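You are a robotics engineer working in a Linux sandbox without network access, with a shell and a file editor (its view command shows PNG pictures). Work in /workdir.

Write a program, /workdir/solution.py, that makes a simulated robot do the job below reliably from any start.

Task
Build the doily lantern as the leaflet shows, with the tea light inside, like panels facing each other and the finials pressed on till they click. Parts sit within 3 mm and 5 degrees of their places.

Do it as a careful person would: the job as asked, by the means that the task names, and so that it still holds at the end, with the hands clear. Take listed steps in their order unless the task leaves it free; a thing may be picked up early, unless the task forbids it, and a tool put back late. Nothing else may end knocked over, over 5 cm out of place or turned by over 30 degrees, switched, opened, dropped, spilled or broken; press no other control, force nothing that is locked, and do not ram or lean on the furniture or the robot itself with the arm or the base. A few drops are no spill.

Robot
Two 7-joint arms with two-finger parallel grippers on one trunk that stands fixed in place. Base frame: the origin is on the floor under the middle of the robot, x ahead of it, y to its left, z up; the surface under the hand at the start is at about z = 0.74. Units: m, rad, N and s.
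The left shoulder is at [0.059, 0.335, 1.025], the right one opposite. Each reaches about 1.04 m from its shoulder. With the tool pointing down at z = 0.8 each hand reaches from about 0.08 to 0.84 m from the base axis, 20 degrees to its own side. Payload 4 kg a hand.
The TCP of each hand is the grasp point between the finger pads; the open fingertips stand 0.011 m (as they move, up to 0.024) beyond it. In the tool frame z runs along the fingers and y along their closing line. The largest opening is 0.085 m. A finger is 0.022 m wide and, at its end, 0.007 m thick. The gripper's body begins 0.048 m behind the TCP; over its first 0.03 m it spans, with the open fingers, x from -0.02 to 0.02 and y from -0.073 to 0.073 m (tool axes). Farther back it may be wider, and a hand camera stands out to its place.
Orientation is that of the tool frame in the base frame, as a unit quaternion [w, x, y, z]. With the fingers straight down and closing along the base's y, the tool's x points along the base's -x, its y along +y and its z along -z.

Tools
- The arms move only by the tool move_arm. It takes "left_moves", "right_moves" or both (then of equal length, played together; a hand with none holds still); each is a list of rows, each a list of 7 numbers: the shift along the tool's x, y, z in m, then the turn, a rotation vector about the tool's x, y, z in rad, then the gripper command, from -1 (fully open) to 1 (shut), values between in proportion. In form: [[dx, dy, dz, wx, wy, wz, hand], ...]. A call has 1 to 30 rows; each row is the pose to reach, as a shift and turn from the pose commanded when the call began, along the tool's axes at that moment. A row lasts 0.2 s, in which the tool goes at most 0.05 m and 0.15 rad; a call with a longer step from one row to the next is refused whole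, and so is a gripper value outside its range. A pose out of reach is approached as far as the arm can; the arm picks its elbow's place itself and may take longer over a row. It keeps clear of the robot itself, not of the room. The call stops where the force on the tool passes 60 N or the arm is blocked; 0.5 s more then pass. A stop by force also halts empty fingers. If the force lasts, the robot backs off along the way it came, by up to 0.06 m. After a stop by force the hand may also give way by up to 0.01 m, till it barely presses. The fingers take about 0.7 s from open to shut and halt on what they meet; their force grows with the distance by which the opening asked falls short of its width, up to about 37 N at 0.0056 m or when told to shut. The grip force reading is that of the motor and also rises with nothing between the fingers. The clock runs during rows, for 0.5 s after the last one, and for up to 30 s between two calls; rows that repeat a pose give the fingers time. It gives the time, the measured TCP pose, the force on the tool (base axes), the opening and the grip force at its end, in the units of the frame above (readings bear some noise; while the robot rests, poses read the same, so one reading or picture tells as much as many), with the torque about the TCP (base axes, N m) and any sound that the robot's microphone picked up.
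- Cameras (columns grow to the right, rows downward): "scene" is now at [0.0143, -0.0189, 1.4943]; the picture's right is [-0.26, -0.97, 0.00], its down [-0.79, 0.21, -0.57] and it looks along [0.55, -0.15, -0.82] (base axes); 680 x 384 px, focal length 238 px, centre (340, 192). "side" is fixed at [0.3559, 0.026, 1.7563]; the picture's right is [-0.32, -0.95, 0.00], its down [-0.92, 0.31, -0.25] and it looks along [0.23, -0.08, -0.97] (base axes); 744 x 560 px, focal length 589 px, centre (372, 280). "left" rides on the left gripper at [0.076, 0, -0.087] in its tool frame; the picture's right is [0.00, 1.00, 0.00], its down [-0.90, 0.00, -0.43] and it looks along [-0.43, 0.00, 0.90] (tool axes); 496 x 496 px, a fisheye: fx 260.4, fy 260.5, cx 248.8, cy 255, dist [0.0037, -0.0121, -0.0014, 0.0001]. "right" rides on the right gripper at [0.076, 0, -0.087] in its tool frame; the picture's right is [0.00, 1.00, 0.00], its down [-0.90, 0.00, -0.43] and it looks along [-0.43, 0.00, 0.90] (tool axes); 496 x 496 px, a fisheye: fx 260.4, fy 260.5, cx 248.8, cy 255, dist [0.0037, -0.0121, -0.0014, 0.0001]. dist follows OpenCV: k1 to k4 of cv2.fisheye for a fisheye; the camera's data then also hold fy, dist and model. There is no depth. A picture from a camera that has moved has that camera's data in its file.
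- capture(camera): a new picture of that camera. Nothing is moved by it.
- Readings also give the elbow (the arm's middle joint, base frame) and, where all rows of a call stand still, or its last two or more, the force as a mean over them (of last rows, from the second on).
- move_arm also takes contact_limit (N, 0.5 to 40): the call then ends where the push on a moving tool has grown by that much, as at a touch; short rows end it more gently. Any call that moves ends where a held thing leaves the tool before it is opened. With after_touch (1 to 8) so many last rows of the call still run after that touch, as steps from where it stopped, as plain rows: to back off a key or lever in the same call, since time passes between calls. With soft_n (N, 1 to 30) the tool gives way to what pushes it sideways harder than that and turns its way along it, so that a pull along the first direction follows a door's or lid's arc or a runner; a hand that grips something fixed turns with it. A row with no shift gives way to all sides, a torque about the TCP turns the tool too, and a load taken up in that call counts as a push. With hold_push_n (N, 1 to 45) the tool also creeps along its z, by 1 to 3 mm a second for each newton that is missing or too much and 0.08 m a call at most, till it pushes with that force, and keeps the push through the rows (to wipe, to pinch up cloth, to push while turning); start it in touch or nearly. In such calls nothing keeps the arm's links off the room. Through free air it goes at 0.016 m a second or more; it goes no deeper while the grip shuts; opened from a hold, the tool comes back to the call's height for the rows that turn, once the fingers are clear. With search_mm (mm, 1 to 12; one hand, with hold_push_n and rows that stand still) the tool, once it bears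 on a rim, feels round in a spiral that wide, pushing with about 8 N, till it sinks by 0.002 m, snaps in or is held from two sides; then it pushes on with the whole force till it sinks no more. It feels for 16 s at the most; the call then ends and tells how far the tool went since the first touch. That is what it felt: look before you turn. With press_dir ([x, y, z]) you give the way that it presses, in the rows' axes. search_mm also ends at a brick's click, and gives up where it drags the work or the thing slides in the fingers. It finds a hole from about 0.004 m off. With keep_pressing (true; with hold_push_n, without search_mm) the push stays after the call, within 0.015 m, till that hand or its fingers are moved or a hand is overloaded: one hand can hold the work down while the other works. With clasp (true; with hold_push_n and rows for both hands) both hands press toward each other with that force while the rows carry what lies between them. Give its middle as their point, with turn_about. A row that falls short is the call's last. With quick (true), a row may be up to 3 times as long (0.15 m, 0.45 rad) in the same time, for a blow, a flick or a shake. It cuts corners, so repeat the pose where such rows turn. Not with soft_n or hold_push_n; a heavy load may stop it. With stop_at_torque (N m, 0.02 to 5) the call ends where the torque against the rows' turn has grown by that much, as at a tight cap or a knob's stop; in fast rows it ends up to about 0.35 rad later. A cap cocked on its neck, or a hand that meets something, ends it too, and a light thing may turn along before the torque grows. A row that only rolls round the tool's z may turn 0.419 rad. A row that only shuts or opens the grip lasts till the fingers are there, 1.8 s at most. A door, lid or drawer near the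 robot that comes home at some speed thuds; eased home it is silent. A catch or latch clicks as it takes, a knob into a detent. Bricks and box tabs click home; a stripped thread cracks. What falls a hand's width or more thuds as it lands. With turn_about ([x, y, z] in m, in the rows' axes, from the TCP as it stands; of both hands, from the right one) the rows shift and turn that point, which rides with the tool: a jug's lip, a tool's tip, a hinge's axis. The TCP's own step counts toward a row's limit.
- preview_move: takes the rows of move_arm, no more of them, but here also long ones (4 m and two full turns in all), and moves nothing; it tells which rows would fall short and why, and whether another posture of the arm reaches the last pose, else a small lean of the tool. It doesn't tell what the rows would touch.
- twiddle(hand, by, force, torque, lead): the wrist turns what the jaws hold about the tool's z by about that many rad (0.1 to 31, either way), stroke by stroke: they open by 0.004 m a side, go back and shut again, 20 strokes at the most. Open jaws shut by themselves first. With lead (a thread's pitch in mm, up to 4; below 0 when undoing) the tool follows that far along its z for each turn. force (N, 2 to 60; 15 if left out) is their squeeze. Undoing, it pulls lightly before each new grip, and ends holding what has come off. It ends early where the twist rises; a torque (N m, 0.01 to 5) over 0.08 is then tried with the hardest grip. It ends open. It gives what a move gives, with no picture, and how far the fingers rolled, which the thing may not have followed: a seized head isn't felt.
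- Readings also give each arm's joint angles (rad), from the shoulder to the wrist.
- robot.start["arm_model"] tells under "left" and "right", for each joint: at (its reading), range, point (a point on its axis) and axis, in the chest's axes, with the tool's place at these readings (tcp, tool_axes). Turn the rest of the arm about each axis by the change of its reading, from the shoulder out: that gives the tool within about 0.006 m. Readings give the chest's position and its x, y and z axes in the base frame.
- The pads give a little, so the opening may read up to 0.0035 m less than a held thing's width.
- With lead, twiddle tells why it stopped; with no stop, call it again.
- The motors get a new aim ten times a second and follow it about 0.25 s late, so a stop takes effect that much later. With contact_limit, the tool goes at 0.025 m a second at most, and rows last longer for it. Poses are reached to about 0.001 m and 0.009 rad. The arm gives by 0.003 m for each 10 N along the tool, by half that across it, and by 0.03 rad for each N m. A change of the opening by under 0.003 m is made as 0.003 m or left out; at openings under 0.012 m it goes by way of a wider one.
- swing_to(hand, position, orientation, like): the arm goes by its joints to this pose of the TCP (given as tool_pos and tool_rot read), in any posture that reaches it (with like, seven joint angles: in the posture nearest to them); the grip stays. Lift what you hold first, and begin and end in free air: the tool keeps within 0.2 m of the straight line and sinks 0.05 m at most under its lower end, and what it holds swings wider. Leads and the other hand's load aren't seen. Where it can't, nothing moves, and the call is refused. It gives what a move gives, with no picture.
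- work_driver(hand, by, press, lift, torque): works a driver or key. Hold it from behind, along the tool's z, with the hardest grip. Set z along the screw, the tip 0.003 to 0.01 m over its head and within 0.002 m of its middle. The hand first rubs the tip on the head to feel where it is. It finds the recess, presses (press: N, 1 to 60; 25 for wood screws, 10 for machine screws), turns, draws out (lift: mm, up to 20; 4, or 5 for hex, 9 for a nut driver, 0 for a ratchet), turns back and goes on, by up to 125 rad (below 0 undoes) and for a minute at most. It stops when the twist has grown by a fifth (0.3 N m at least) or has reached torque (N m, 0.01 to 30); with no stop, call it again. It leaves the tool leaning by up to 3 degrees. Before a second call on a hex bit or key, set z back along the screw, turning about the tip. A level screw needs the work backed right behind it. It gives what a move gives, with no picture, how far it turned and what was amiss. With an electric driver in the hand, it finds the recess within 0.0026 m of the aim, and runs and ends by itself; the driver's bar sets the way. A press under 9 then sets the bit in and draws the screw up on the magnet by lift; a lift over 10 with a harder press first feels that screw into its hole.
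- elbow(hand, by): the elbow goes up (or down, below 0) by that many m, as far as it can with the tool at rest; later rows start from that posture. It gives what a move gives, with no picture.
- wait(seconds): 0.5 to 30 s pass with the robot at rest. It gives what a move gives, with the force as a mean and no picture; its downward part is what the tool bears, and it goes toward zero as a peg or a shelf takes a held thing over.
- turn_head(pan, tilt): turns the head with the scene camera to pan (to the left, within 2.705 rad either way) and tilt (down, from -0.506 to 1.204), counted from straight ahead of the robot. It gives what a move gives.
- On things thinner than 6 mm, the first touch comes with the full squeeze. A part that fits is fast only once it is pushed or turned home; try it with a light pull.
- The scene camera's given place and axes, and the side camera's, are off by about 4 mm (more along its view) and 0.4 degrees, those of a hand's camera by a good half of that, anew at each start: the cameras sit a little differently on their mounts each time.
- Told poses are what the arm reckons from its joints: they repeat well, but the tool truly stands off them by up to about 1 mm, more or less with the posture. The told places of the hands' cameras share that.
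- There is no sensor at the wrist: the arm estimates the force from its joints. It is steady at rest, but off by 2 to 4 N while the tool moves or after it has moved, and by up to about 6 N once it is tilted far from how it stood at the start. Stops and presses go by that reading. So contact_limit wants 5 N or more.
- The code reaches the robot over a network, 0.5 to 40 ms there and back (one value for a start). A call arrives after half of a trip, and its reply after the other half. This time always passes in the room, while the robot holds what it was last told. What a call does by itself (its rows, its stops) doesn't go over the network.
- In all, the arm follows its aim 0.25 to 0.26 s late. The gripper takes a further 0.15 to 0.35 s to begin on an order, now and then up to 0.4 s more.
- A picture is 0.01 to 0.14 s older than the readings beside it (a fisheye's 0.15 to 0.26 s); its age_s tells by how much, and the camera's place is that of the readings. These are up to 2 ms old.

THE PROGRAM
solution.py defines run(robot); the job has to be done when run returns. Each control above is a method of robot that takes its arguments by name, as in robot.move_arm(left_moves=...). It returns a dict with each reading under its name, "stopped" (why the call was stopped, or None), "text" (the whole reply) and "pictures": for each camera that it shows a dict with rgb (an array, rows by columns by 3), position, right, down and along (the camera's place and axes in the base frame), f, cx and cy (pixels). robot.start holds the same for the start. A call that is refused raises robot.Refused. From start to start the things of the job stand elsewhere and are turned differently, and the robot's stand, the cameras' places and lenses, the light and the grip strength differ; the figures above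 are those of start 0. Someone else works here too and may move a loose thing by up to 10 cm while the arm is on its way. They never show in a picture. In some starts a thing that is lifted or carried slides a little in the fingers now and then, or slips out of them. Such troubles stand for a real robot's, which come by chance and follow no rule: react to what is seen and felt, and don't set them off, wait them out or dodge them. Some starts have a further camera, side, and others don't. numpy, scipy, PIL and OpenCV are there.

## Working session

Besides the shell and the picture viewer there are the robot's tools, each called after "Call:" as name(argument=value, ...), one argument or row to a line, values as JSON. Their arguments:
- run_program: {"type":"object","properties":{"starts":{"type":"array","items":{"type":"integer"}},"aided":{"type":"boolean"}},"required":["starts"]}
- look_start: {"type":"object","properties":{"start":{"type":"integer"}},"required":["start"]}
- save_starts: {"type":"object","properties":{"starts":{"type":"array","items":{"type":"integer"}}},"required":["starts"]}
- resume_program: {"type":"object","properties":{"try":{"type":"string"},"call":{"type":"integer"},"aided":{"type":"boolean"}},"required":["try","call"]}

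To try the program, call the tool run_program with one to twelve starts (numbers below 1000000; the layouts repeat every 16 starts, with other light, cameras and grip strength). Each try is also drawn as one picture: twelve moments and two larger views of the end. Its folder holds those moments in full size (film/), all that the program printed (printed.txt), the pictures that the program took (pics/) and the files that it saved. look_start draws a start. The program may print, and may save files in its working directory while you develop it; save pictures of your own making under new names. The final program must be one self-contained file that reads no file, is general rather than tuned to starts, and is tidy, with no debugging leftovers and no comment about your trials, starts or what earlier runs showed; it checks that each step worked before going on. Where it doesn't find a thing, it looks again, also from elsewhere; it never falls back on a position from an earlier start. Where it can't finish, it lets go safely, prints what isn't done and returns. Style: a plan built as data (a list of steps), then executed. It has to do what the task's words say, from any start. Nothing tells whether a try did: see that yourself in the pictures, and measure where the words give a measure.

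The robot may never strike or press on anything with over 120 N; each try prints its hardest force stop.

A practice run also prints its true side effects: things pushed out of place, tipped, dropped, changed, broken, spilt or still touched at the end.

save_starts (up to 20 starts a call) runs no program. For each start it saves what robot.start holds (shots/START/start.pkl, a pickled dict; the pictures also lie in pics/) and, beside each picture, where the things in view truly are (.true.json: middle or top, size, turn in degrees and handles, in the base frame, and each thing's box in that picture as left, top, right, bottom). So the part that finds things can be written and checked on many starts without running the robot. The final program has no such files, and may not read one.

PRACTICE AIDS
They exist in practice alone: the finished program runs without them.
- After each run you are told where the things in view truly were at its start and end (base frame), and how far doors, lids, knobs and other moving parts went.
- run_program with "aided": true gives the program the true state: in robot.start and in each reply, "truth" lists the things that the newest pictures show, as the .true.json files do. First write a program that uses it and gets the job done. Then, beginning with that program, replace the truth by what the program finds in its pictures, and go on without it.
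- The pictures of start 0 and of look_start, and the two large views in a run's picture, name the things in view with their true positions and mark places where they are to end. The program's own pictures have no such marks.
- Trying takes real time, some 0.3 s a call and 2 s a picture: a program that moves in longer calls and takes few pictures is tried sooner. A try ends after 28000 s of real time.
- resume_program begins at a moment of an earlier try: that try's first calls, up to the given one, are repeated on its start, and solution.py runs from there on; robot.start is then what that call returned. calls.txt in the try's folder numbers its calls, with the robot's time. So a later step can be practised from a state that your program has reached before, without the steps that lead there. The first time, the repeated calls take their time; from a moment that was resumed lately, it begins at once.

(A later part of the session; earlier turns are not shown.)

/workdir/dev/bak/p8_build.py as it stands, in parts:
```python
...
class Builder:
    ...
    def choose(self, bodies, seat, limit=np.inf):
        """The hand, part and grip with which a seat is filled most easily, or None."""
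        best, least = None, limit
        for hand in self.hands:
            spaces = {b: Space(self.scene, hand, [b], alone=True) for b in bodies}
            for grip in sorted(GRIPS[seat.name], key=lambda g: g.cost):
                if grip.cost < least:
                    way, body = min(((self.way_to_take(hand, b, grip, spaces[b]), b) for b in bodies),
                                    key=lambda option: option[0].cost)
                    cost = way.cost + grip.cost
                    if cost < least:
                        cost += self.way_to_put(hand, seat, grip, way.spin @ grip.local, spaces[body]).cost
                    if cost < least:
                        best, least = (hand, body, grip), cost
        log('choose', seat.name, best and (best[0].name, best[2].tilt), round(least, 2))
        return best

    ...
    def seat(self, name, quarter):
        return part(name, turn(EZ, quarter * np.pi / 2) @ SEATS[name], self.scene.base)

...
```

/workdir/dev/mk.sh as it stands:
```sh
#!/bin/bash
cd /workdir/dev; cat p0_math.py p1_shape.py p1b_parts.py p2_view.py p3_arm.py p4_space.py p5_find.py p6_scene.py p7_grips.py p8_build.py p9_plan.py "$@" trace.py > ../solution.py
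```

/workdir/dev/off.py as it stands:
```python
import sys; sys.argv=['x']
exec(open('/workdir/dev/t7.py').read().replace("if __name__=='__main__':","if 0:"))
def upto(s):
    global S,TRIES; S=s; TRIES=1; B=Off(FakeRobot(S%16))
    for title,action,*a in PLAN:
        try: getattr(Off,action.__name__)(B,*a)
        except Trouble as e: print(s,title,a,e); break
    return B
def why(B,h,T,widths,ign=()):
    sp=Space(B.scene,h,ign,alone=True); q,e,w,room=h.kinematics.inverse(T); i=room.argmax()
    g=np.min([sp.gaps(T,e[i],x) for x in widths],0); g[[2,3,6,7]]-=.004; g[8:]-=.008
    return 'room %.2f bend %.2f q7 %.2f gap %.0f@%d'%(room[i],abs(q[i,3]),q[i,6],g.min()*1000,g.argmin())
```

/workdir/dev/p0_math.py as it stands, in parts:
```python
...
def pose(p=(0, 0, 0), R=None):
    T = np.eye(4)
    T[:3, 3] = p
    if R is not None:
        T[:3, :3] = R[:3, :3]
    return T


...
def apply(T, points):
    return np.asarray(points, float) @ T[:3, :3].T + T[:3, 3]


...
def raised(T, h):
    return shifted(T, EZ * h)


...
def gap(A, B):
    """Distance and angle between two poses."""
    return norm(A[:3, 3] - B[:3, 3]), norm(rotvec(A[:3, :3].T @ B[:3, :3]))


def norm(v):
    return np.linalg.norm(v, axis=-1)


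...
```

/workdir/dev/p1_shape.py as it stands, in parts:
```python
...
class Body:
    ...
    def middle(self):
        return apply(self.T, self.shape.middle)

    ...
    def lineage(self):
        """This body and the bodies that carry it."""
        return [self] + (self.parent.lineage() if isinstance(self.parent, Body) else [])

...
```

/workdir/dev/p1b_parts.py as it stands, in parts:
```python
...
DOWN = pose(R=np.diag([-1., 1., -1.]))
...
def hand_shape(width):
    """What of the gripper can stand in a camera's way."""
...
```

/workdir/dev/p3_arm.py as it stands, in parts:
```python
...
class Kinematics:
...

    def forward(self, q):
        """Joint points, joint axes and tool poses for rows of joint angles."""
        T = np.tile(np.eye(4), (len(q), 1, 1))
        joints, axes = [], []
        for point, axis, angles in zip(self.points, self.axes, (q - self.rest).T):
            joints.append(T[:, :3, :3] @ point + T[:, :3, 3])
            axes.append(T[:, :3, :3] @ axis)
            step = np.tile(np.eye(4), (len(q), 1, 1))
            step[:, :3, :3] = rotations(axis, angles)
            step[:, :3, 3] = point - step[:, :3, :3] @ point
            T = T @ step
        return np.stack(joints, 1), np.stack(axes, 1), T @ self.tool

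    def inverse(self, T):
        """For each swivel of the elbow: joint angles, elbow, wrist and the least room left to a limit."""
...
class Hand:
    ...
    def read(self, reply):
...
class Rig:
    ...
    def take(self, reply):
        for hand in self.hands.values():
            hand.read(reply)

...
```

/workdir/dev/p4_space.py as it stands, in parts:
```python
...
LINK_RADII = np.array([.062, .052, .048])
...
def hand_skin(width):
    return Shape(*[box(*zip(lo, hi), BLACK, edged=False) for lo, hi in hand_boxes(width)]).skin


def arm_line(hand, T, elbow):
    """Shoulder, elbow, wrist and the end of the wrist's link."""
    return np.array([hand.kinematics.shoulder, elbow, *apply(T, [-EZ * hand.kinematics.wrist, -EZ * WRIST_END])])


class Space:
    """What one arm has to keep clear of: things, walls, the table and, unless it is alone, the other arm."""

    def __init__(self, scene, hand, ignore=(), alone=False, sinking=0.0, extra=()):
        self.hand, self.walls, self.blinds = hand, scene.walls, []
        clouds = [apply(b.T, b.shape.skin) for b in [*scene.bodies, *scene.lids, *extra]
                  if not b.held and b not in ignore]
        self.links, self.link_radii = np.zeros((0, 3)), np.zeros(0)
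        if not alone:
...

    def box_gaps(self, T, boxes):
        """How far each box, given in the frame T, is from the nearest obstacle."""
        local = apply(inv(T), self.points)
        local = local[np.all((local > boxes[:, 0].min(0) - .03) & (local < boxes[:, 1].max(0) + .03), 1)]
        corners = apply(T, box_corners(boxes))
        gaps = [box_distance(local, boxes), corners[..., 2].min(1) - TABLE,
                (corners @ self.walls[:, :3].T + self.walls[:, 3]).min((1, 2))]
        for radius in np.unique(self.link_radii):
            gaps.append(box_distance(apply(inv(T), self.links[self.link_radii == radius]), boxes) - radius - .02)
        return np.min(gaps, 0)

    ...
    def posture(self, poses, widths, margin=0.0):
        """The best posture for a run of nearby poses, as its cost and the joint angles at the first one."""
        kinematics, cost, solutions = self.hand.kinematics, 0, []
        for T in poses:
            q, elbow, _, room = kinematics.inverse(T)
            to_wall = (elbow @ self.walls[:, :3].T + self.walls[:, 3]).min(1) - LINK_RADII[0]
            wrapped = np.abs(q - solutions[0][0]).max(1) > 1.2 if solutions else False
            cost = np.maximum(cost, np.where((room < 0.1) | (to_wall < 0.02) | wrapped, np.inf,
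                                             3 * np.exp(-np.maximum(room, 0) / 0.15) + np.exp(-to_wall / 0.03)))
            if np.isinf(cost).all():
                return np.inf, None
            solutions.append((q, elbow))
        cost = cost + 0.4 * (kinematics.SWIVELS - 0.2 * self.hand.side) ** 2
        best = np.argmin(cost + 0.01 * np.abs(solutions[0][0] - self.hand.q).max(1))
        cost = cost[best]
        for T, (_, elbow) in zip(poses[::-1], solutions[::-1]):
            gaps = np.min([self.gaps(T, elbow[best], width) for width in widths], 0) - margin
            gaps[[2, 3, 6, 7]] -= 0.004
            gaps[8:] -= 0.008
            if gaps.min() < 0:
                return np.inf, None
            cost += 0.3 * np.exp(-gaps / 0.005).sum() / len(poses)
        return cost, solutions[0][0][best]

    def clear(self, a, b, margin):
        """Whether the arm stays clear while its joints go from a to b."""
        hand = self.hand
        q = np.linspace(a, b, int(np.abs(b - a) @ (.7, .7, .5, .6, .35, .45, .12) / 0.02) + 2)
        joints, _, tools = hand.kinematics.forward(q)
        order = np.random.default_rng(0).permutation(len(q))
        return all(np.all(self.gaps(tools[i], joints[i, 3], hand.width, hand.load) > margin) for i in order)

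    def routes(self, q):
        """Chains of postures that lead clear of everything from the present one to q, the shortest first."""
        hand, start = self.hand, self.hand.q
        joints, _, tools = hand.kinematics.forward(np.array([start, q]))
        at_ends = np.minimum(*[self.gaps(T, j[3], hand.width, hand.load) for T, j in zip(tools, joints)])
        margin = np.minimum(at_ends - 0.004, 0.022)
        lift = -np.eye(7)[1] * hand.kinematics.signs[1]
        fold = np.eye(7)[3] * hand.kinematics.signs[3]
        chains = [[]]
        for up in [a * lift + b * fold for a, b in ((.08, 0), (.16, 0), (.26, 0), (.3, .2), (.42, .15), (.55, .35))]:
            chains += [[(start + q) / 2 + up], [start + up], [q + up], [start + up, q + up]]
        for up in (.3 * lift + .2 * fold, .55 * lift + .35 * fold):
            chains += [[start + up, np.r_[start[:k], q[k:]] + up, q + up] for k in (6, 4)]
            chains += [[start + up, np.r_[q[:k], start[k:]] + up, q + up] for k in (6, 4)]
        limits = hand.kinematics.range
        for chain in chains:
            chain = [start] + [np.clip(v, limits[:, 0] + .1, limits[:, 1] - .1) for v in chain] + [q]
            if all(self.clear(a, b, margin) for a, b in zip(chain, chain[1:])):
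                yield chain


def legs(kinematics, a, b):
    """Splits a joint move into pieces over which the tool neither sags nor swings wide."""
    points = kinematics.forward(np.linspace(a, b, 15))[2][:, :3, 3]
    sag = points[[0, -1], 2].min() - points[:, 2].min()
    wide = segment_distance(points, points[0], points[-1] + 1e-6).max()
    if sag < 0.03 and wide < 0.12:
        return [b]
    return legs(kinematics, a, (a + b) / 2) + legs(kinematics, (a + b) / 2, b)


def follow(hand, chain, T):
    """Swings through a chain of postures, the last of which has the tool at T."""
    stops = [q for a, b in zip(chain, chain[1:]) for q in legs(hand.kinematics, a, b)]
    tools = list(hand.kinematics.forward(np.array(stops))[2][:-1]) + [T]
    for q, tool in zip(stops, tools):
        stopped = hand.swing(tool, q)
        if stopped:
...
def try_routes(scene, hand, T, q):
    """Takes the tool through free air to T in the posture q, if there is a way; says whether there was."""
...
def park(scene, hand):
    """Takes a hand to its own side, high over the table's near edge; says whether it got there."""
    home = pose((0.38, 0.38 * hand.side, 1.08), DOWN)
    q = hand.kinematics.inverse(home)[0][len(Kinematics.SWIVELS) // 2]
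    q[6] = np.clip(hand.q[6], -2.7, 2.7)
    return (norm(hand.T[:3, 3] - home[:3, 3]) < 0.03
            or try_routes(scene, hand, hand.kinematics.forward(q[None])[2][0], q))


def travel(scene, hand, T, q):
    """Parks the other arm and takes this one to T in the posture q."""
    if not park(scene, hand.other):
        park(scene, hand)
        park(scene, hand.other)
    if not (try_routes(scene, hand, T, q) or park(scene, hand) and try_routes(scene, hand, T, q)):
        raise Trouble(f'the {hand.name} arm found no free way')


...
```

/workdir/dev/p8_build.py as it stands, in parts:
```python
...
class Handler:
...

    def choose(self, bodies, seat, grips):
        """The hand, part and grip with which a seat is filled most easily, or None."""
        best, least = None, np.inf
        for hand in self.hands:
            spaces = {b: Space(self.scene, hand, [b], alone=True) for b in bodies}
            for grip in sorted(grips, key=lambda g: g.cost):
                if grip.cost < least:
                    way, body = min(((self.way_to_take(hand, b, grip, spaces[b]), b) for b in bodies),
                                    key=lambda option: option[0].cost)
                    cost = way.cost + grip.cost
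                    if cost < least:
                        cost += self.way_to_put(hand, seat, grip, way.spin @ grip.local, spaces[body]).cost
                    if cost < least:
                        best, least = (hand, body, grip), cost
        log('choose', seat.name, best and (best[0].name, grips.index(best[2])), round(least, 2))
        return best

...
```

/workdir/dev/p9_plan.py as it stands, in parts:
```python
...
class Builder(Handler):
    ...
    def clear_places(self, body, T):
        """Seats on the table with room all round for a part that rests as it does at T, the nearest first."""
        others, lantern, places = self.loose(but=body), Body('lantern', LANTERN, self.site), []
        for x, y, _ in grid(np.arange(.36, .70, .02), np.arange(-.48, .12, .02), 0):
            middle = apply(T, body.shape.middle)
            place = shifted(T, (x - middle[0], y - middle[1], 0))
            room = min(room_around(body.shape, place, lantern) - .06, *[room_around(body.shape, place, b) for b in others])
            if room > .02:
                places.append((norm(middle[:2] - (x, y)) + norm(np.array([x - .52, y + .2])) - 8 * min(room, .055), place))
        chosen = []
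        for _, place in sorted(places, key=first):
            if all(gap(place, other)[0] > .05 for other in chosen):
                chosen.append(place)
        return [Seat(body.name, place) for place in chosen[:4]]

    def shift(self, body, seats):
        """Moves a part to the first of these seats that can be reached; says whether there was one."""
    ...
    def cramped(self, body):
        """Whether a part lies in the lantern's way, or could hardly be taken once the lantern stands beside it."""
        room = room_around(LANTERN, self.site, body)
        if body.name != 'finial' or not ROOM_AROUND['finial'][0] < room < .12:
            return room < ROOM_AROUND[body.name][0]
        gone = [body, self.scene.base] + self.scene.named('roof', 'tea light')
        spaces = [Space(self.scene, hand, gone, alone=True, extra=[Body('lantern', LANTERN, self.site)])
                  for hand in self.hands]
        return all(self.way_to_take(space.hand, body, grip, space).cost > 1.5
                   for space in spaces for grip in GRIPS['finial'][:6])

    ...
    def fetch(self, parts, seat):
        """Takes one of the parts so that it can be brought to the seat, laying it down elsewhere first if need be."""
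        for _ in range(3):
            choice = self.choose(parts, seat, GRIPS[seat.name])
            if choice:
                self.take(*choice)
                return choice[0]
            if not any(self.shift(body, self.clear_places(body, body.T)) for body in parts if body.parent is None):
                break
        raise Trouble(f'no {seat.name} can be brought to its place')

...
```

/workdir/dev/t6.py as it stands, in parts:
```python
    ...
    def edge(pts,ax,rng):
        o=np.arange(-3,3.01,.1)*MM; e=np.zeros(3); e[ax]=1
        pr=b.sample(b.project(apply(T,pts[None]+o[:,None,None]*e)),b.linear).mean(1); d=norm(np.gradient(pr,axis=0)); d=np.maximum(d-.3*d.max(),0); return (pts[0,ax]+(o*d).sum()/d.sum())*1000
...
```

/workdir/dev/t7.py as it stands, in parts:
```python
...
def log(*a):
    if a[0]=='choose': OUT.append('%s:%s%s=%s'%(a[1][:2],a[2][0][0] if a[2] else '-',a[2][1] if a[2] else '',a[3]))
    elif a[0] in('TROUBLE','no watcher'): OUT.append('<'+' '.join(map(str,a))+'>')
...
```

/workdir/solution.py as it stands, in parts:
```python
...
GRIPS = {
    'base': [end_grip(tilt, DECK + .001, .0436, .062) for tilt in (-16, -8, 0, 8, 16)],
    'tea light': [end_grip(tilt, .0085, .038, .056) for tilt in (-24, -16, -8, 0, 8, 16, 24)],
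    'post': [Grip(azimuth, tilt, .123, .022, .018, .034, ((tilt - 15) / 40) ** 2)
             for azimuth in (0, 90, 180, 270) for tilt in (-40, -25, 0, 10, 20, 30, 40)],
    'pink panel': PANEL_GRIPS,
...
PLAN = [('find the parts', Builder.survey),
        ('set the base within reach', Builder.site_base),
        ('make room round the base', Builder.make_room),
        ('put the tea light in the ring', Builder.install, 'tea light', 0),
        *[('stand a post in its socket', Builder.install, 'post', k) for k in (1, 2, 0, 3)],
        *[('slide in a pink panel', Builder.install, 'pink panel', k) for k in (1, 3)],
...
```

```bash
cd /workdir/dev; python - <<'EOF'
def sub(f,a,b,n=1):
    s=open(f).read(); assert a in s,(f,a); open(f,'w').write(s.replace(a,b,n))
s=open('p4_space.py').read()
a=s.index('class Space:'); b=s.index('    def box_gaps')
s=s[:a]+'''def home(hand):
    """The pose, posture and elbow of a parked arm: on its own side, high over the table's near edge."""
    T = pose((0.34, 0.38 * hand.side, 1.10), DOWN)
    q, elbow = hand.kinematics.inverse(T)[:2]
    return T, q[len(q) // 2], elbow[len(q) // 2]


class Space:
    """What one arm has to keep clear of: things, walls, the table and the other arm, as it stands or once parked."""

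    def __init__(self, scene, hand, ignore=(), parked=False, sinking=0.0, extra=()):
        self.hand, self.walls, other = hand, scene.walls, hand.other
        T, _, elbow = home(other) if parked else (other.T, other.q, other.elbow)
        tools = [raised(T, -depth) for depth in np.linspace(0, sinking, int(sinking / .04) + 1)]
        self.blinds = [(hand_shape(round(other.width, 3)), T)]
        clouds = [apply(b.T, b.shape.skin) for b in [*scene.bodies, *scene.lids, *extra]
                  if b not in ignore and hand.load not in b.lineage() and not (parked and b.held)]
        self.points = np.vstack(clouds + [apply(T, hand_skin(round(other.width, 2))) for T in tools])
        lines = [arm_line(other, T, elbow) for T in tools]
        self.links = np.vstack([np.linspace(a, b, 12) for line in lines for a, b in zip(line, line[1:])])
        self.link_radii = np.tile(np.repeat(LINK_RADII, 12), len(lines))

'''+s[b:]
a=s.index('        limits = hand.kinematics.range'); b=s.index('def legs(')
s=s[:a]+'''        for chain in chains:
            chain = [start] + [hand.kinematics.within(v) for v in chain] + [q]
            if all(self.clear(a, b, margin) for a, b in zip(chain, chain[1:])):
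                yield chain
        yield from self.detours(start, q, margin)

    def detours(self, start, goal, margin):
        """Grows random chains of rising postures from both ends, and yields those that meet."""
        kinematics, random, trees = self.hand.kinematics, np.random.default_rng(0), [[[start]], [[goal]]]
        for k in range(500):
            near, far = trees[k % 2], trees[1 - k % 2]
            chain = near[random.integers(len(near))]
            q = kinematics.within(chain[-1] + random.normal(size=7) * (.2, .2, .2, .3, .4, .3, .4))
            old, new = kinematics.forward(np.array([chain[-1], q]))[2][:, :3, 3]
            if new[2] > min(old[2], 1.0) and new[0] > .25 and self.clear(chain[-1], q, margin):
                near.append(chain + [q])
                rest = min(far, key=lambda other: norm(other[-1] - q))
                if self.clear(q, rest[-1], margin):
                    yield (near[-1] + rest[::-1])[::-1 if k % 2 else 1]


'''+s[b:]
a=s.index('    """Takes a hand to its own side'); b=s.index('def travel(')
s=s[:a]+'''    """Takes a hand home; says whether it got there."""
    T, q, _ = home(hand)
    q[6] = np.clip(hand.q[6], -2.7, 2.7)
    return gap(hand.T, T)[0] < 0.03 or try_routes(scene, hand, hand.kinematics.forward(q[None])[2][0], q)


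'''+s[b:]
s=s.replace("cost = cost + 0.4 * (kinematics.SWIVELS - 0.2 * self.hand.side) ** 2","across = max(0, -self.hand.side * poses[0][1, 3] - 0.08)\n        cost = cost + 0.4 * (kinematics.SWIVELS - 0.2 * self.hand.side) ** 2 + 3 * across")
open('p4_space.py','w').write(s)
sub('p3_arm.py','''    def forward(self, q):''','''    def within(self, q):
        return np.clip(q, self.range[:, 0] + .1, self.range[:, 1] - .1)

    def forward(self, q):''')
sub('p8_build.py','def choose(self, bodies, seat, grips):','def choose(self, bodies, seat, grips, limit=np.inf):')
sub('p8_build.py','best, least = None, np.inf','best, least = None, limit')
sub('p9_plan.py','''        for _ in range(3):
            choice = self.choose(parts, seat, GRIPS[seat.name])
            if choice:
                self.take(*choice)
                return choice[0]
            if not any(self.shift(body, self.clear_places(body, body.T)) for body in parts if body.parent is None):
                break
''','''        for limit in (3, 4, np.inf):
            choice = self.choose(parts, seat, GRIPS[seat.name], limit)
            if choice:
                self.take(*choice)
                return choice[0]
            any(self.shift(body, self.clear_places(body, body.T)) for body in parts if body.parent is None)
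''')
sub('p9_plan.py','lantern) - .06,','lantern) - .10,')
sub('p9_plan.py','places.append((norm(middle[:2] - (x, y)) + norm(np.array([x - .52, y + .2])) - 8 * min(room, .055), place))','places.append((.3 * norm(middle[:2] - (x, y)) + np.hypot(x - .5, (y + .2) / 2) - 5 * min(room, .055), place))')
EOF
sed -i 's/alone=True/parked=True/g' p*.py off.py
export OMP_NUM_THREADS=1 OPENBLAS_NUM_THREADS=1; (python t7.py 0 2 3 4 5 6 8 10 > /tmp/o1 2>&1 &) ;  python t7.py 7 9 12 1 11 13 14 15 > /tmp/o2 2>&1; sleep 12; cat /tmp/o1 /tmp/o2
```

```text
0 33s 123sw fi:r3=0.74 ->(0.46,-0.35) fi:r14=0.89 ->(0.39,-0.34) ba:r3=0.06 ->(0.50,-0.12) te:r4=0.49 po:r46=0.25 po:l46=0.18 po:l64=0.46 po:l44=0.2 pi:r3=0.6 pi:l3=0.3 bl:r2=0.31 bl:l3=0.19 ro:r3=0.14 fi:r2=0.74 fi:r2=1.14 fi:l4=1.95 fi:-=3 fi:r18=0.84 ->(0.51,-0.36) fi:r3=0.89
2 20s 110sw te:r4=0.42 po:r50=0.91 po:l13=1.25 po:l65=1.41 po:l66=0.47 pi:l2=0.32 pi:l2=0.35 bl:l2=0.23 bl:l2=0.24 ro:l2=1.04 fi:r3=0.81 fi:l0=1.14 fi:r0=1.05 fi:r0=2.18
3 36s 118sw fi:r13=0.69 ->(0.51,-0.41) fi:l16=1.5 ->(0.59,0.05) ba:r3=0.15 ->(0.42,-0.16) te:r3=0.73 po:l46=0.47 po:l46=0.2 po:l64=0.53 po:l30=0.41 pi:l3=0.7 pi:l2=0.64 bl:r2=0.4 bl:l3=0.3 ro:r2=0.52 fi:r2=0.73 fi:l2=0.77 fi:r2=1.0 fi:-=3 fi:r20=1.07 ->(0.65,-0.15) fi:r0=1.09
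4 26s 108sw ba:r3=0.03 ->(0.56,-0.03) te:r4=0.43 po:l46=0.13 po:l46=0.12 po:l64=0.13 po:l28=0.13 pi:l3=0.74 pi:l3=0.38 bl:l3=0.35 bl:l3=0.2 ro:r3=0.11 fi:r2=0.71 fi:l2=0.83 fi:r2=0.72 fi:r2=0.82
5 43s 118sw ba:r3=0.09 ->(0.42,-0.06) te:l4=0.41 po:l46=0.18 po:l46=0.14 po:l64=0.23 po:l28=0.18 pi:l2=0.39 pi:l2=0.41 bl:l2=0.37 bl:l3=0.26 ro:r3=0.17 fi:r2=0.95 fi:l2=0.77 fi:l4=1.06 fi:r0=1.39 <no watcher>
6 36s 135sw ba:l3=0.08 ->(0.41,0.02) te:r4=0.54 po:r46=0.21 po:r30=0.99 po:r12=1.04 po:l64=0.4 pi:l2=0.34 pi:l2=0.39 bl:l2=0.29 bl:r2=0.19 ro:r3=0.13 fi:r2=0.74 fi:l2=0.97 fi:l8=1.28 fi:r0=1.66
8 24s 115sw fi:r2=0.89 ->(0.50,-0.27) te:r3=0.99 po:l48=0.24 po:l48=0.28 po:l66=0.37 po:l30=0.35 pi:l4=1.05 pi:l3=0.34 bl:r3=0.51 bl:l3=0.17 ro:r3=0.09 fi:r3=0.7 fi:l3=0.86 fi:r2=0.72 fi:r2=0.87
7 32s 123sw ba:r4=0.25 ->(0.49,-0.25) te:r4=0.48 po:r48=0.57 po:l28=0.55 po:l67=1.83 po:l10=0.46 pi:r3=1.23 pi:l4=1.15 bl:r3=0.68 bl:r3=0.69 ro:r3=0.25 fi:r7=1.57 fi:r2=0.93 fi:l2=1.46 fi:-=3 fi:l15=0.95 ->(0.51,-0.03) fi:r3=0.97 <no watcher>
9 23s 124sw te:r1=2.07 po:r48=0.29 po:l30=0.66 po:l12=1.01 po:l64=0.45 pi:r2=0.49 pi:r3=0.43 bl:r2=0.35 bl:r3=0.23 ro:r3=0.18 fi:r1=1.2 fi:-=3 fi:r18=0.75 ->(0.51,-0.40) fi:r3=0.94 fi:r0=2.46 fi:-=3 fi:r18=0.8 ->(0.51,-0.40) fi:r3=0.94
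12 27s 116sw ba:r3=0.06 ->(0.49,-0.07) te:r3=0.65 po:r48=0.34 po:l28=0.51 po:l10=0.55 po:l64=0.37 pi:l3=0.38 pi:l2=0.32 bl:l3=0.4 bl:l2=0.17 ro:r3=0.14 fi:r2=0.7 fi:r4=1.14 fi:r0=1.12 fi:-=3 fi:r24=1.34 ->(0.52,-0.31) fi:r2=0.81
1 31s 116sw fi:r13=0.73 ->(0.46,-0.31) ba:r3=0.11 ->(0.46,-0.09) te:r4=0.46 po:r48=0.58 po:l28=0.82 po:l12=0.88 po:l64=0.31 pi:l3=0.36 pi:l2=0.34 bl:r2=0.33 bl:l2=0.18 ro:r3=0.2 fi:r2=0.89 fi:r4=1.0 fi:r2=0.97 fi:r0=1.21
11 32s 131sw ba:l3=0.05 ->(0.44,-0.04) te:r4=0.48 po:r48=0.34 po:l28=0.34 po:l10=0.34 po:l64=0.3 pi:l2=0.33 pi:l2=0.36 bl:l2=0.29 bl:l2=0.23 ro:r3=0.3 fi:r2=0.73 fi:l2=0.75 fi:r3=0.95 fi:r2=1.17
13 30s 123sw ba:l3=0.04 ->(0.46,-0.04) te:r4=0.47 po:l46=0.14 po:l46=0.27 po:l66=0.45 po:l14=0.67 pi:l2=0.4 pi:l2=0.39 bl:l2=0.31 bl:l2=0.23 ro:r3=0.21 fi:r2=0.72 fi:l2=0.91 fi:r2=0.94 fi:l0=1.73
14 24s 113sw ba:r3=0.11 ->(0.46,-0.16) te:r3=0.63 po:l46=0.48 po:l46=0.21 po:l64=0.58 po:l30=0.39 pi:r2=0.44 pi:r3=0.41 bl:r2=0.35 bl:r2=0.26 ro:r3=0.19 fi:r2=0.7 fi:r4=0.99 fi:r2=0.8 fi:r0=0.98
15 32s 119sw fi:r13=0.88 ->(0.44,-0.25) ba:l3=0.06 ->(0.49,-0.03) te:r4=0.53 po:l46=0.11 po:l46=0.27 po:l66=0.38 po:l14=0.61 pi:l3=0.36 pi:l2=0.35 bl:l3=0.26 bl:l2=0.2 ro:r3=0.14 fi:r2=0.75 fi:r5=1.04 fi:r3=0.93 fi:r2=0.89
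```

```bash
cd /workdir/dev
./mk.sh; python -m pyflakes ../solution.py 2>/dev/null | head; python -c "
import ast;ast.parse(open('/workdir/solution.py').read())"; grep -n "\.seat\b\|self.fitted\|HOVER\|ENTRY\|\.posts\|\.panels\|\.finials\|unknown" p*.py; df -h /workdir | tail -1
```

```text
/dev/vda        252G  2.5G   79G   3% /
```

Call:
run_program(
  starts=[6,7,8,9,10,11,12,13],
)

```text
start 6: the program ran to its end; ended at 1383 s after 1038 calls; force stops 0; side effects: none; picture: runs/013_start6/film.png
truly, at the start (base frame, m): lantern base middle [0.399, -0.071, 0.757], turned 172.0 degrees; lantern post middle [0.76, 0.159, 0.819], turned 64.0 degrees; lantern post middle [0.739, 0.116, 0.819], turned 64.0 degrees; lantern post middle [0.717, 0.073, 0.819], turned -26.0 degrees; lantern post middle [0.696, 0.03, 0.819], turned -116.0 degrees; tea light middle [0.449, -0.295, 0.758], turned 141.0 degrees; doily panel middle [0.576, 0.112, 0.799], turned -3.0 degrees; doily panel middle [0.572, 0.036, 0.799], turned -3.0 degrees; doily panel middle [0.574, 0.074, 0.799], turned -3.0 degrees; doily panel middle [0.57, -0.001, 0.799], turned -3.0 degrees; lantern roof middle [0.655, -0.36, 0.764], turned 25.0 degrees; brass finial middle [0.704, -0.138, 0.748], turned 84.0 degrees; brass finial middle [0.459, -0.397, 0.748], turned -68.0 degrees; brass finial middle [0.709, -0.199, 0.748], turned 61.0 degrees; brass finial middle [0.505, -0.158, 0.748], turned 58.0 degrees; panel rack middle [0.573, 0.058, 0.749], turned -93.0 degrees
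truly, at the end (base frame, m): lantern base middle [0.399, 0.018, 0.757], turned -1.0 degrees; lantern post middle [0.353, -0.027, 0.822], turned -1.0 degrees; lantern post middle [0.395, -0.28, 0.749], turned 132.0 degrees; lantern post middle [0.446, 0.063, 0.822], turned 179.0 degrees; lantern post middle [0.445, -0.029, 0.822], turned 89.0 degrees; tea light middle [0.4, 0.018, 0.786], turned 31.0 degrees; doily panel middle [0.576, 0.112, 0.799], turned -3.0 degrees; doily panel middle [0.572, 0.036, 0.799], turned -3.0 degrees; doily panel middle [0.574, 0.074, 0.799], turned -3.0 degrees; doily panel middle [0.57, -0.001, 0.799], turned -3.0 degrees; lantern roof middle [0.655, -0.36, 0.764], turned 25.0 degrees; brass finial middle [0.704, -0.138, 0.748], turned 84.0 degrees; brass finial middle [0.459, -0.397, 0.748], turned -68.0 degrees; brass finial middle [0.709, -0.199, 0.748], turned 61.0 degrees; brass finial middle [0.505, -0.158, 0.748], turned 58.0 degrees; panel rack middle [0.573, 0.058, 0.749], turned -93.0 degrees
Stopped: stand a post in its socket no post can be brought to its place

start 7: the program ran to its end; ended at 689 s after 352 calls; force stops 0; side effects: none; picture: runs/013_start7/film.png
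truly, at the start (base frame, m): lantern base middle [0.618, 0.049, 0.757], turned 93.0 degrees; lantern post middle [0.683, 0.308, 0.819], turned 76.0 degrees; lantern post middle [0.672, 0.262, 0.819], turned 76.0 degrees; lantern post middle [0.66, 0.215, 0.819], turned -14.0 degrees; lantern post middle [0.649, 0.168, 0.819], turned -104.0 degrees; tea light middle [0.536, -0.114, 0.758], turned 49.0 degrees; doily panel middle [0.491, 0.28, 0.799], turned 17.0 degrees; doily panel middle [0.514, 0.207, 0.799], turned 17.0 degrees; doily panel middle [0.503, 0.244, 0.799], turned 17.0 degrees; doily panel middle [0.525, 0.171, 0.799], turned 17.0 degrees; lantern roof middle [0.668, -0.201, 0.764], turned -89.0 degrees; brass finial middle [0.404, -0.09, 0.748], turned -35.0 degrees; brass finial middle [0.516, -0.034, 0.748], turned 24.0 degrees; brass finial middle [0.748, 0.09, 0.748], turned 35.0 degrees; brass finial middle [0.431, -0.014, 0.748], turned 173.0 degrees; panel rack middle [0.508, 0.228, 0.749], turned -73.0 degrees
truly, at the end (base frame, m): lantern base middle [0.486, -0.256, 0.757], turned -90.0 degrees; lantern post middle [0.44, -0.21, 0.822], turned -90.0 degrees; lantern post middle [0.44, -0.302, 0.822], turned 0.0 degrees; lantern post middle [0.532, -0.21, 0.822], turned 180.0 degrees; lantern post middle [0.532, -0.302, 0.822], turned 90.0 degrees; tea light middle [0.486, -0.256, 0.786], turned 75.0 degrees; doily panel middle [0.44, -0.255, 0.822], turned 90.0 degrees; doily panel middle [0.486, -0.302, 0.822], turned 179.0 degrees; doily panel middle [0.532, -0.256, 0.822], turned -90.0 degrees; doily panel middle [0.417, 0.084, 0.741], turned -97.0 degrees; lantern roof middle [0.668, -0.201, 0.764], turned -89.0 degrees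; brass finial middle [0.404, -0.09, 0.748], turned -35.0 degrees; brass finial middle [0.516, -0.034, 0.748], turned 24.0 degrees; brass finial middle [0.748, 0.09, 0.748], turned 35.0 degrees; brass finial middle [0.431, -0.014, 0.748], turned 173.0 degrees; lantern leaflet middle [0.854, -0.258, 0.873], turned -91.0 degrees
Stopped: slide in a blue panel no blue panel can be brought to its place

start 8: the program ran to its end; ended at 965 s after 592 calls; force stops 0; side effects: none; picture: runs/013_start8/film.png
truly, at the start (base frame, m): lantern base middle [0.591, -0.032, 0.757], turned -87.0 degrees; lantern post middle [0.736, 0.203, 0.819], turned 106.0 degrees; lantern post middle [0.75, 0.157, 0.819], turned 106.0 degrees; lantern post middle [0.763, 0.111, 0.819], turned 16.0 degrees; lantern post middle [0.776, 0.065, 0.819], turned -74.0 degrees; tea light middle [0.735, -0.034, 0.758], turned 8.0 degrees; doily panel middle [0.569, 0.248, 0.799], turned 11.0 degrees; doily panel middle [0.584, 0.173, 0.799], turned 11.0 degrees; doily panel middle [0.577, 0.21, 0.799], turned 11.0 degrees; doily panel middle [0.592, 0.136, 0.799], turned 11.0 degrees; lantern roof middle [0.648, -0.334, 0.764], turned -2.0 degrees; brass finial middle [0.412, -0.037, 0.748], turned 86.0 degrees; brass finial middle [0.479, -0.203, 0.748], turned -65.0 degrees; brass finial middle [0.467, -0.06, 0.748], turned 134.0 degrees; brass finial middle [0.686, -0.113, 0.748], turned -111.0 degrees; panel rack middle [0.58, 0.195, 0.749], turned -79.0 degrees
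truly, at the end (base frame, m): lantern base middle [0.591, -0.031, 0.757], turned -87.0 degrees; lantern post middle [0.639, -0.075, 0.822], turned 93.0 degrees; lantern post middle [0.635, 0.017, 0.822], turned -177.0 degrees; lantern post middle [0.547, -0.079, 0.822], turned 3.0 degrees; lantern post middle [0.543, 0.012, 0.822], turned -87.0 degrees; tea light middle [0.592, -0.031, 0.786], turned 85.0 degrees; doily panel middle [0.637, -0.029, 0.822], turned -87.0 degrees; doily panel middle [0.589, 0.015, 0.822], turned -177.0 degrees; doily panel middle [0.545, -0.034, 0.822], turned 93.0 degrees; doily panel middle [0.594, -0.077, 0.822], turned 3.0 degrees; lantern roof middle [0.592, -0.031, 0.902], turned 3.0 degrees; brass finial middle [0.639, -0.075, 0.897], turned -90.0 degrees; brass finial middle [0.547, -0.079, 0.897], turned -92.0 degrees; brass finial middle [0.635, 0.017, 0.897], turned 88.0 degrees; brass finial middle [0.543, 0.012, 0.897], turned -176.0 degrees; letter l block middle [0.51, 0.405, 0.756], turned -97.0 degrees

start 9: the program ran to its end; ended at 706 s after 408 calls; force stops 0; side effects: lantern post2 is still touched; picture: runs/013_start9/film.png
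truly, at the start (base frame, m): lantern base middle [0.468, -0.173, 0.757], turned 4.0 degrees; lantern post middle [0.787, 0.211, 0.819], turned 57.0 degrees; lantern post middle [0.76, 0.171, 0.819], turned 57.0 degrees; lantern post middle [0.734, 0.131, 0.819], turned -33.0 degrees; lantern post middle [0.708, 0.09, 0.819], turned -123.0 degrees; tea light middle [0.775, 0.02, 0.758], turned -171.0 degrees; doily panel middle [0.601, 0.1, 0.799], turned -17.0 degrees; doily panel middle [0.58, 0.027, 0.799], turned -17.0 degrees; doily panel middle [0.591, 0.063, 0.799], turned -17.0 degrees; doily panel middle [0.569, -0.009, 0.799], turned -17.0 degrees; lantern roof middle [0.603, -0.416, 0.764], turned 160.0 degrees; brass finial middle [0.67, -0.204, 0.748], turned 16.0 degrees; brass finial middle [0.699, -0.11, 0.748], turned 12.0 degrees; brass finial middle [0.716, -0.209, 0.748], turned 4.0 degrees; brass finial middle [0.684, -0.022, 0.748], turned -47.0 degrees; letter a block middle [0.56, 0.465, 0.756], turned 2.0 degrees
truly, at the end (base frame, m): lantern base middle [0.468, -0.174, 0.757], turned 4.0 degrees; lantern post middle [0.788, 0.211, 0.819], turned 57.0 degrees; lantern post middle [0.762, 0.171, 0.819], turned 57.0 degrees; lantern post middle [0.329, 0.353, 1.119], turned 11.0 degrees; lantern post middle [0.517, -0.216, 0.822], turned 94.0 degrees; tea light middle [0.469, -0.174, 0.786], turned -78.0 degrees; doily panel middle [0.601, 0.1, 0.799], turned -17.0 degrees; doily panel middle [0.58, 0.027, 0.799], turned -17.0 degrees; doily panel middle [0.591, 0.063, 0.799], turned -17.0 degrees; doily panel middle [0.569, -0.009, 0.799], turned -17.0 degrees; lantern roof middle [0.603, -0.416, 0.764], turned 160.0 degrees; brass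 finial middle [0.67, -0.204, 0.748], turned 16.0 degrees; brass finial middle [0.699, -0.11, 0.748], turned 12.0 degrees; brass finial middle [0.716, -0.209, 0.748], turned 4.0 degrees; brass finial middle [0.684, -0.022, 0.748], turned -47.0 degrees
Stopped: stand a post in its socket the left arm found no free way

start 10: the program ran to its end; ended at 1025 s after 623 calls; force stops 0; side effects: none; picture: runs/013_start10/film.png
truly, at the start (base frame, m): lantern base middle [0.764, -0.032, 0.757], turned 176.0 degrees; lantern post middle [0.731, 0.261, 0.819], turned 94.0 degrees; lantern post middle [0.734, 0.213, 0.819], turned 94.0 degrees; lantern post middle [0.737, 0.166, 0.819], turned 4.0 degrees; lantern post middle [0.741, 0.118, 0.819], turned -86.0 degrees; tea light middle [0.631, -0.202, 0.758], turned -56.0 degrees; doily panel middle [0.528, 0.198, 0.799], turned 21.0 degrees; doily panel middle [0.556, 0.127, 0.799], turned 21.0 degrees; doily panel middle [0.542, 0.162, 0.799], turned 21.0 degrees; doily panel middle [0.569, 0.091, 0.799], turned 21.0 degrees; lantern roof middle [0.767, -0.227, 0.764], turned 30.0 degrees; brass finial middle [0.521, -0.356, 0.748], turned 22.0 degrees; brass finial middle [0.543, -0.03, 0.748], turned 122.0 degrees; brass finial middle [0.586, -0.141, 0.748], turned 43.0 degrees; brass finial middle [0.542, -0.297, 0.748], turned -45.0 degrees; letter l block middle [0.61, 0.355, 0.756], turned -97.0 degrees
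truly, at the end (base frame, m): lantern base middle [0.411, -0.06, 0.757], turned 90.0 degrees; lantern post middle [0.457, -0.106, 0.822], turned 90.0 degrees; lantern post middle [0.456, -0.014, 0.822], turned -180.0 degrees; lantern post middle [0.365, -0.107, 0.822], turned 0.0 degrees; lantern post middle [0.365, -0.015, 0.822], turned -90.0 degrees; tea light middle [0.411, -0.06, 0.786], turned 16.0 degrees; doily panel middle [0.457, -0.06, 0.822], turned -90.0 degrees; doily panel middle [0.411, -0.014, 0.822], turned 0.0 degrees; doily panel middle [0.364, -0.061, 0.822], turned -90.0 degrees; doily panel middle [0.411, -0.106, 0.822], turned 0.0 degrees; lantern roof middle [0.411, -0.06, 0.902], turned -180.0 degrees; brass finial middle [0.456, -0.014, 0.897], turned 133.0 degrees; brass finial middle [0.365, -0.015, 0.897], turned 149.0 degrees; brass finial middle [0.365, -0.107, 0.897], turned -60.0 degrees; brass finial middle [0.457, -0.106, 0.897], turned -77.0 degrees; letter l block middle [0.61, 0.355, 0.756], turned -97.0 degrees

start 11: the program ran to its end; ended at 1303 s after 854 calls; force stops 0; side effects: lantern finial1 is still touched; picture: runs/013_start11/film.png
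truly, at the start (base frame, m): lantern base middle [0.411, -0.054, 0.757], turned 45.0 degrees; lantern post middle [0.728, 0.231, 0.819], turned 70.0 degrees; lantern post middle [0.711, 0.186, 0.819], turned 70.0 degrees; lantern post middle [0.695, 0.141, 0.819], turned -20.0 degrees; lantern post middle [0.678, 0.096, 0.819], turned -110.0 degrees; tea light middle [0.518, -0.328, 0.758], turned 153.0 degrees; doily panel middle [0.574, 0.222, 0.799], turned -15.0 degrees; doily panel middle [0.555, 0.148, 0.799], turned -15.0 degrees; doily panel middle [0.565, 0.185, 0.799], turned -15.0 degrees; doily panel middle [0.545, 0.111, 0.799], turned -15.0 degrees; lantern roof middle [0.729, -0.264, 0.764], turned 63.0 degrees; brass finial middle [0.62, -0.054, 0.748], turned 98.0 degrees; brass finial middle [0.382, -0.258, 0.748], turned 108.0 degrees; brass finial middle [0.633, -0.129, 0.748], turned 104.0 degrees; brass finial middle [0.598, -0.173, 0.748], turned 46.0 degrees; panel rack middle [0.561, 0.169, 0.749], turned -105.0 degrees
truly, at the end (base frame, m): lantern base middle [0.44, -0.045, 0.757], turned 0.0 degrees; lantern post middle [0.394, 0.001, 0.822], turned -90.0 degrees; lantern post middle [0.394, -0.092, 0.822], turned 0.0 degrees; lantern post middle [0.486, 0.001, 0.822], turned -180.0 degrees; lantern post middle [0.486, -0.091, 0.822], turned 90.0 degrees; tea light middle [0.441, -0.045, 0.786], turned -156.0 degrees; doily panel middle [0.486, -0.045, 0.822], turned 90.0 degrees; doily panel middle [0.44, 0.001, 0.822], turned 0.0 degrees; doily panel middle [0.394, -0.045, 0.822], turned -90.0 degrees; doily panel middle [0.44, -0.091, 0.823], turned 180.0 degrees; lantern roof middle [0.44, -0.045, 0.902], turned -180.0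 degrees; brass finial middle [0.486, 0.001, 0.897], turned 74.0 degrees; brass finial middle [0.32, -0.375, 1.146], turned 167.0 degrees; brass finial middle [0.486, -0.091, 0.897], turned -75.0 degrees; brass finial middle [0.394, -0.092, 0.897], turned -58.0 degrees; letter l block middle [0.56, 0.355, 0.756], turned -97.0 degrees
Stopped: press on a finial the right arm found no free way

start 12: the program ran to its end; ended at 1140 s after 643 calls; force stops 0; side effects: none; picture: runs/013_start12/film.png
truly, at the start (base frame, m): lantern base middle [0.567, -0.085, 0.757], turned -61.0 degrees; lantern post middle [0.732, 0.228, 0.819], turned 72.0 degrees; lantern post middle [0.717, 0.182, 0.819], turned 72.0 degrees; lantern post middle [0.702, 0.137, 0.819], turned -18.0 degrees; lantern post middle [0.686, 0.091, 0.819], turned -108.0 degrees; tea light middle [0.723, -0.085, 0.758], turned -123.0 degrees; doily panel middle [0.511, 0.206, 0.799], turned 31.0 degrees; doily panel middle [0.551, 0.141, 0.799], turned 31.0 degrees; doily panel middle [0.531, 0.174, 0.799], turned 31.0 degrees; doily panel middle [0.571, 0.109, 0.799], turned 31.0 degrees; lantern roof middle [0.568, -0.424, 0.764], turned -140.0 degrees; brass finial middle [0.717, -0.217, 0.748], turned -162.0 degrees; brass finial middle [0.692, -0.157, 0.748], turned 147.0 degrees; brass finial middle [0.73, -0.008, 0.748], turned -64.0 degrees; brass finial middle [0.485, -0.255, 0.748], turned -175.0 degrees; panel rack middle [0.539, 0.16, 0.749], turned -59.0 degrees
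truly, at the end (base frame, m): lantern base middle [0.486, -0.075, 0.757], turned -90.0 degrees; lantern post middle [0.44, -0.029, 0.822], turned -90.0 degrees; lantern post middle [0.441, -0.121, 0.822], turned 0.0 degrees; lantern post middle [0.532, -0.029, 0.822], turned 180.0 degrees; lantern post middle [0.532, -0.121, 0.822], turned 90.0 degrees; tea light middle [0.486, -0.075, 0.786], turned 14.0 degrees; doily panel middle [0.532, -0.075, 0.822], turned 90.0 degrees; doily panel middle [0.487, -0.029, 0.822], turned 180.0 degrees; doily panel middle [0.44, -0.075, 0.822], turned 90.0 degrees; doily panel middle [0.487, -0.121, 0.822], turned 180.0 degrees; lantern roof middle [0.487, -0.075, 0.902], turned -90.0 degrees; brass finial middle [0.532, -0.029, 0.897], turned 136.0 degrees; brass finial middle [0.532, -0.121, 0.897], turned -90.0 degrees; brass finial middle [0.44, -0.029, 0.897], turned 134.0 degrees; brass finial middle [0.441, -0.121, 0.897], turned -88.0 degrees; letter l block middle [0.56, 0.355, 0.756], turned -97.0 degrees

start 13: the program ran to its end; ended at 952 s after 559 calls; force stops 0; side effects: none; picture: runs/013_start13/film.png
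truly, at the start (base frame, m): lantern base middle [0.52, -0.043, 0.757], turned 179.0 degrees; lantern post middle [0.732, 0.202, 0.819], turned 117.0 degrees; lantern post middle [0.754, 0.159, 0.819], turned 117.0 degrees; lantern post middle [0.776, 0.116, 0.819], turned 27.0 degrees; lantern post middle [0.798, 0.074, 0.819], turned -63.0 degrees; tea light middle [0.495, -0.184, 0.758], turned 118.0 degrees; doily panel middle [0.467, 0.232, 0.799], turned 37.0 degrees; doily panel middle [0.512, 0.171, 0.799], turned 37.0 degrees; doily panel middle [0.49, 0.202, 0.799], turned 37.0 degrees; doily panel middle [0.535, 0.141, 0.799], turned 37.0 degrees; lantern roof middle [0.708, -0.211, 0.764], turned 102.0 degrees; brass finial middle [0.673, -0.371, 0.748], turned 70.0 degrees; brass finial middle [0.405, -0.223, 0.748], turned -140.0 degrees; brass finial middle [0.46, -0.239, 0.748], turned 53.0 degrees; brass finial middle [0.63, -0.099, 0.748], turned 146.0 degrees; panel rack middle [0.499, 0.189, 0.749], turned -53.0 degrees
truly, at the end (base frame, m): lantern base middle [0.455, -0.045, 0.757], turned -90.0 degrees; lantern post middle [0.501, -0.091, 0.822], turned 90.0 degrees; lantern post middle [0.501, 0.001, 0.822], turned -180.0 degrees; lantern post middle [0.409, -0.091, 0.822], turned 0.0 degrees; lantern post middle [0.409, 0.001, 0.822], turned -90.0 degrees; tea light middle [0.455, -0.044, 0.786], turned 173.0 degrees; doily panel middle [0.501, -0.045, 0.822], turned 90.0 degrees; doily panel middle [0.455, 0.001, 0.822], turned 0.0 degrees; doily panel middle [0.409, -0.045, 0.822], turned -90.0 degrees; doily panel middle [0.455, -0.091, 0.822], turned -180.0 degrees; lantern roof middle [0.455, -0.045, 0.902], turned 0.0 degrees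; brass finial middle [0.501, -0.091, 0.897], turned -92.0 degrees; brass finial middle [0.409, 0.001, 0.897], turned 89.0 degrees; brass finial middle [0.409, -0.091, 0.897], turned -75.0 degrees; brass finial middle [0.501, 0.001, 0.897], turned 62.0 degrees; letter l block middle [0.56, 0.405, 0.756], turned -97.0 degrees
```

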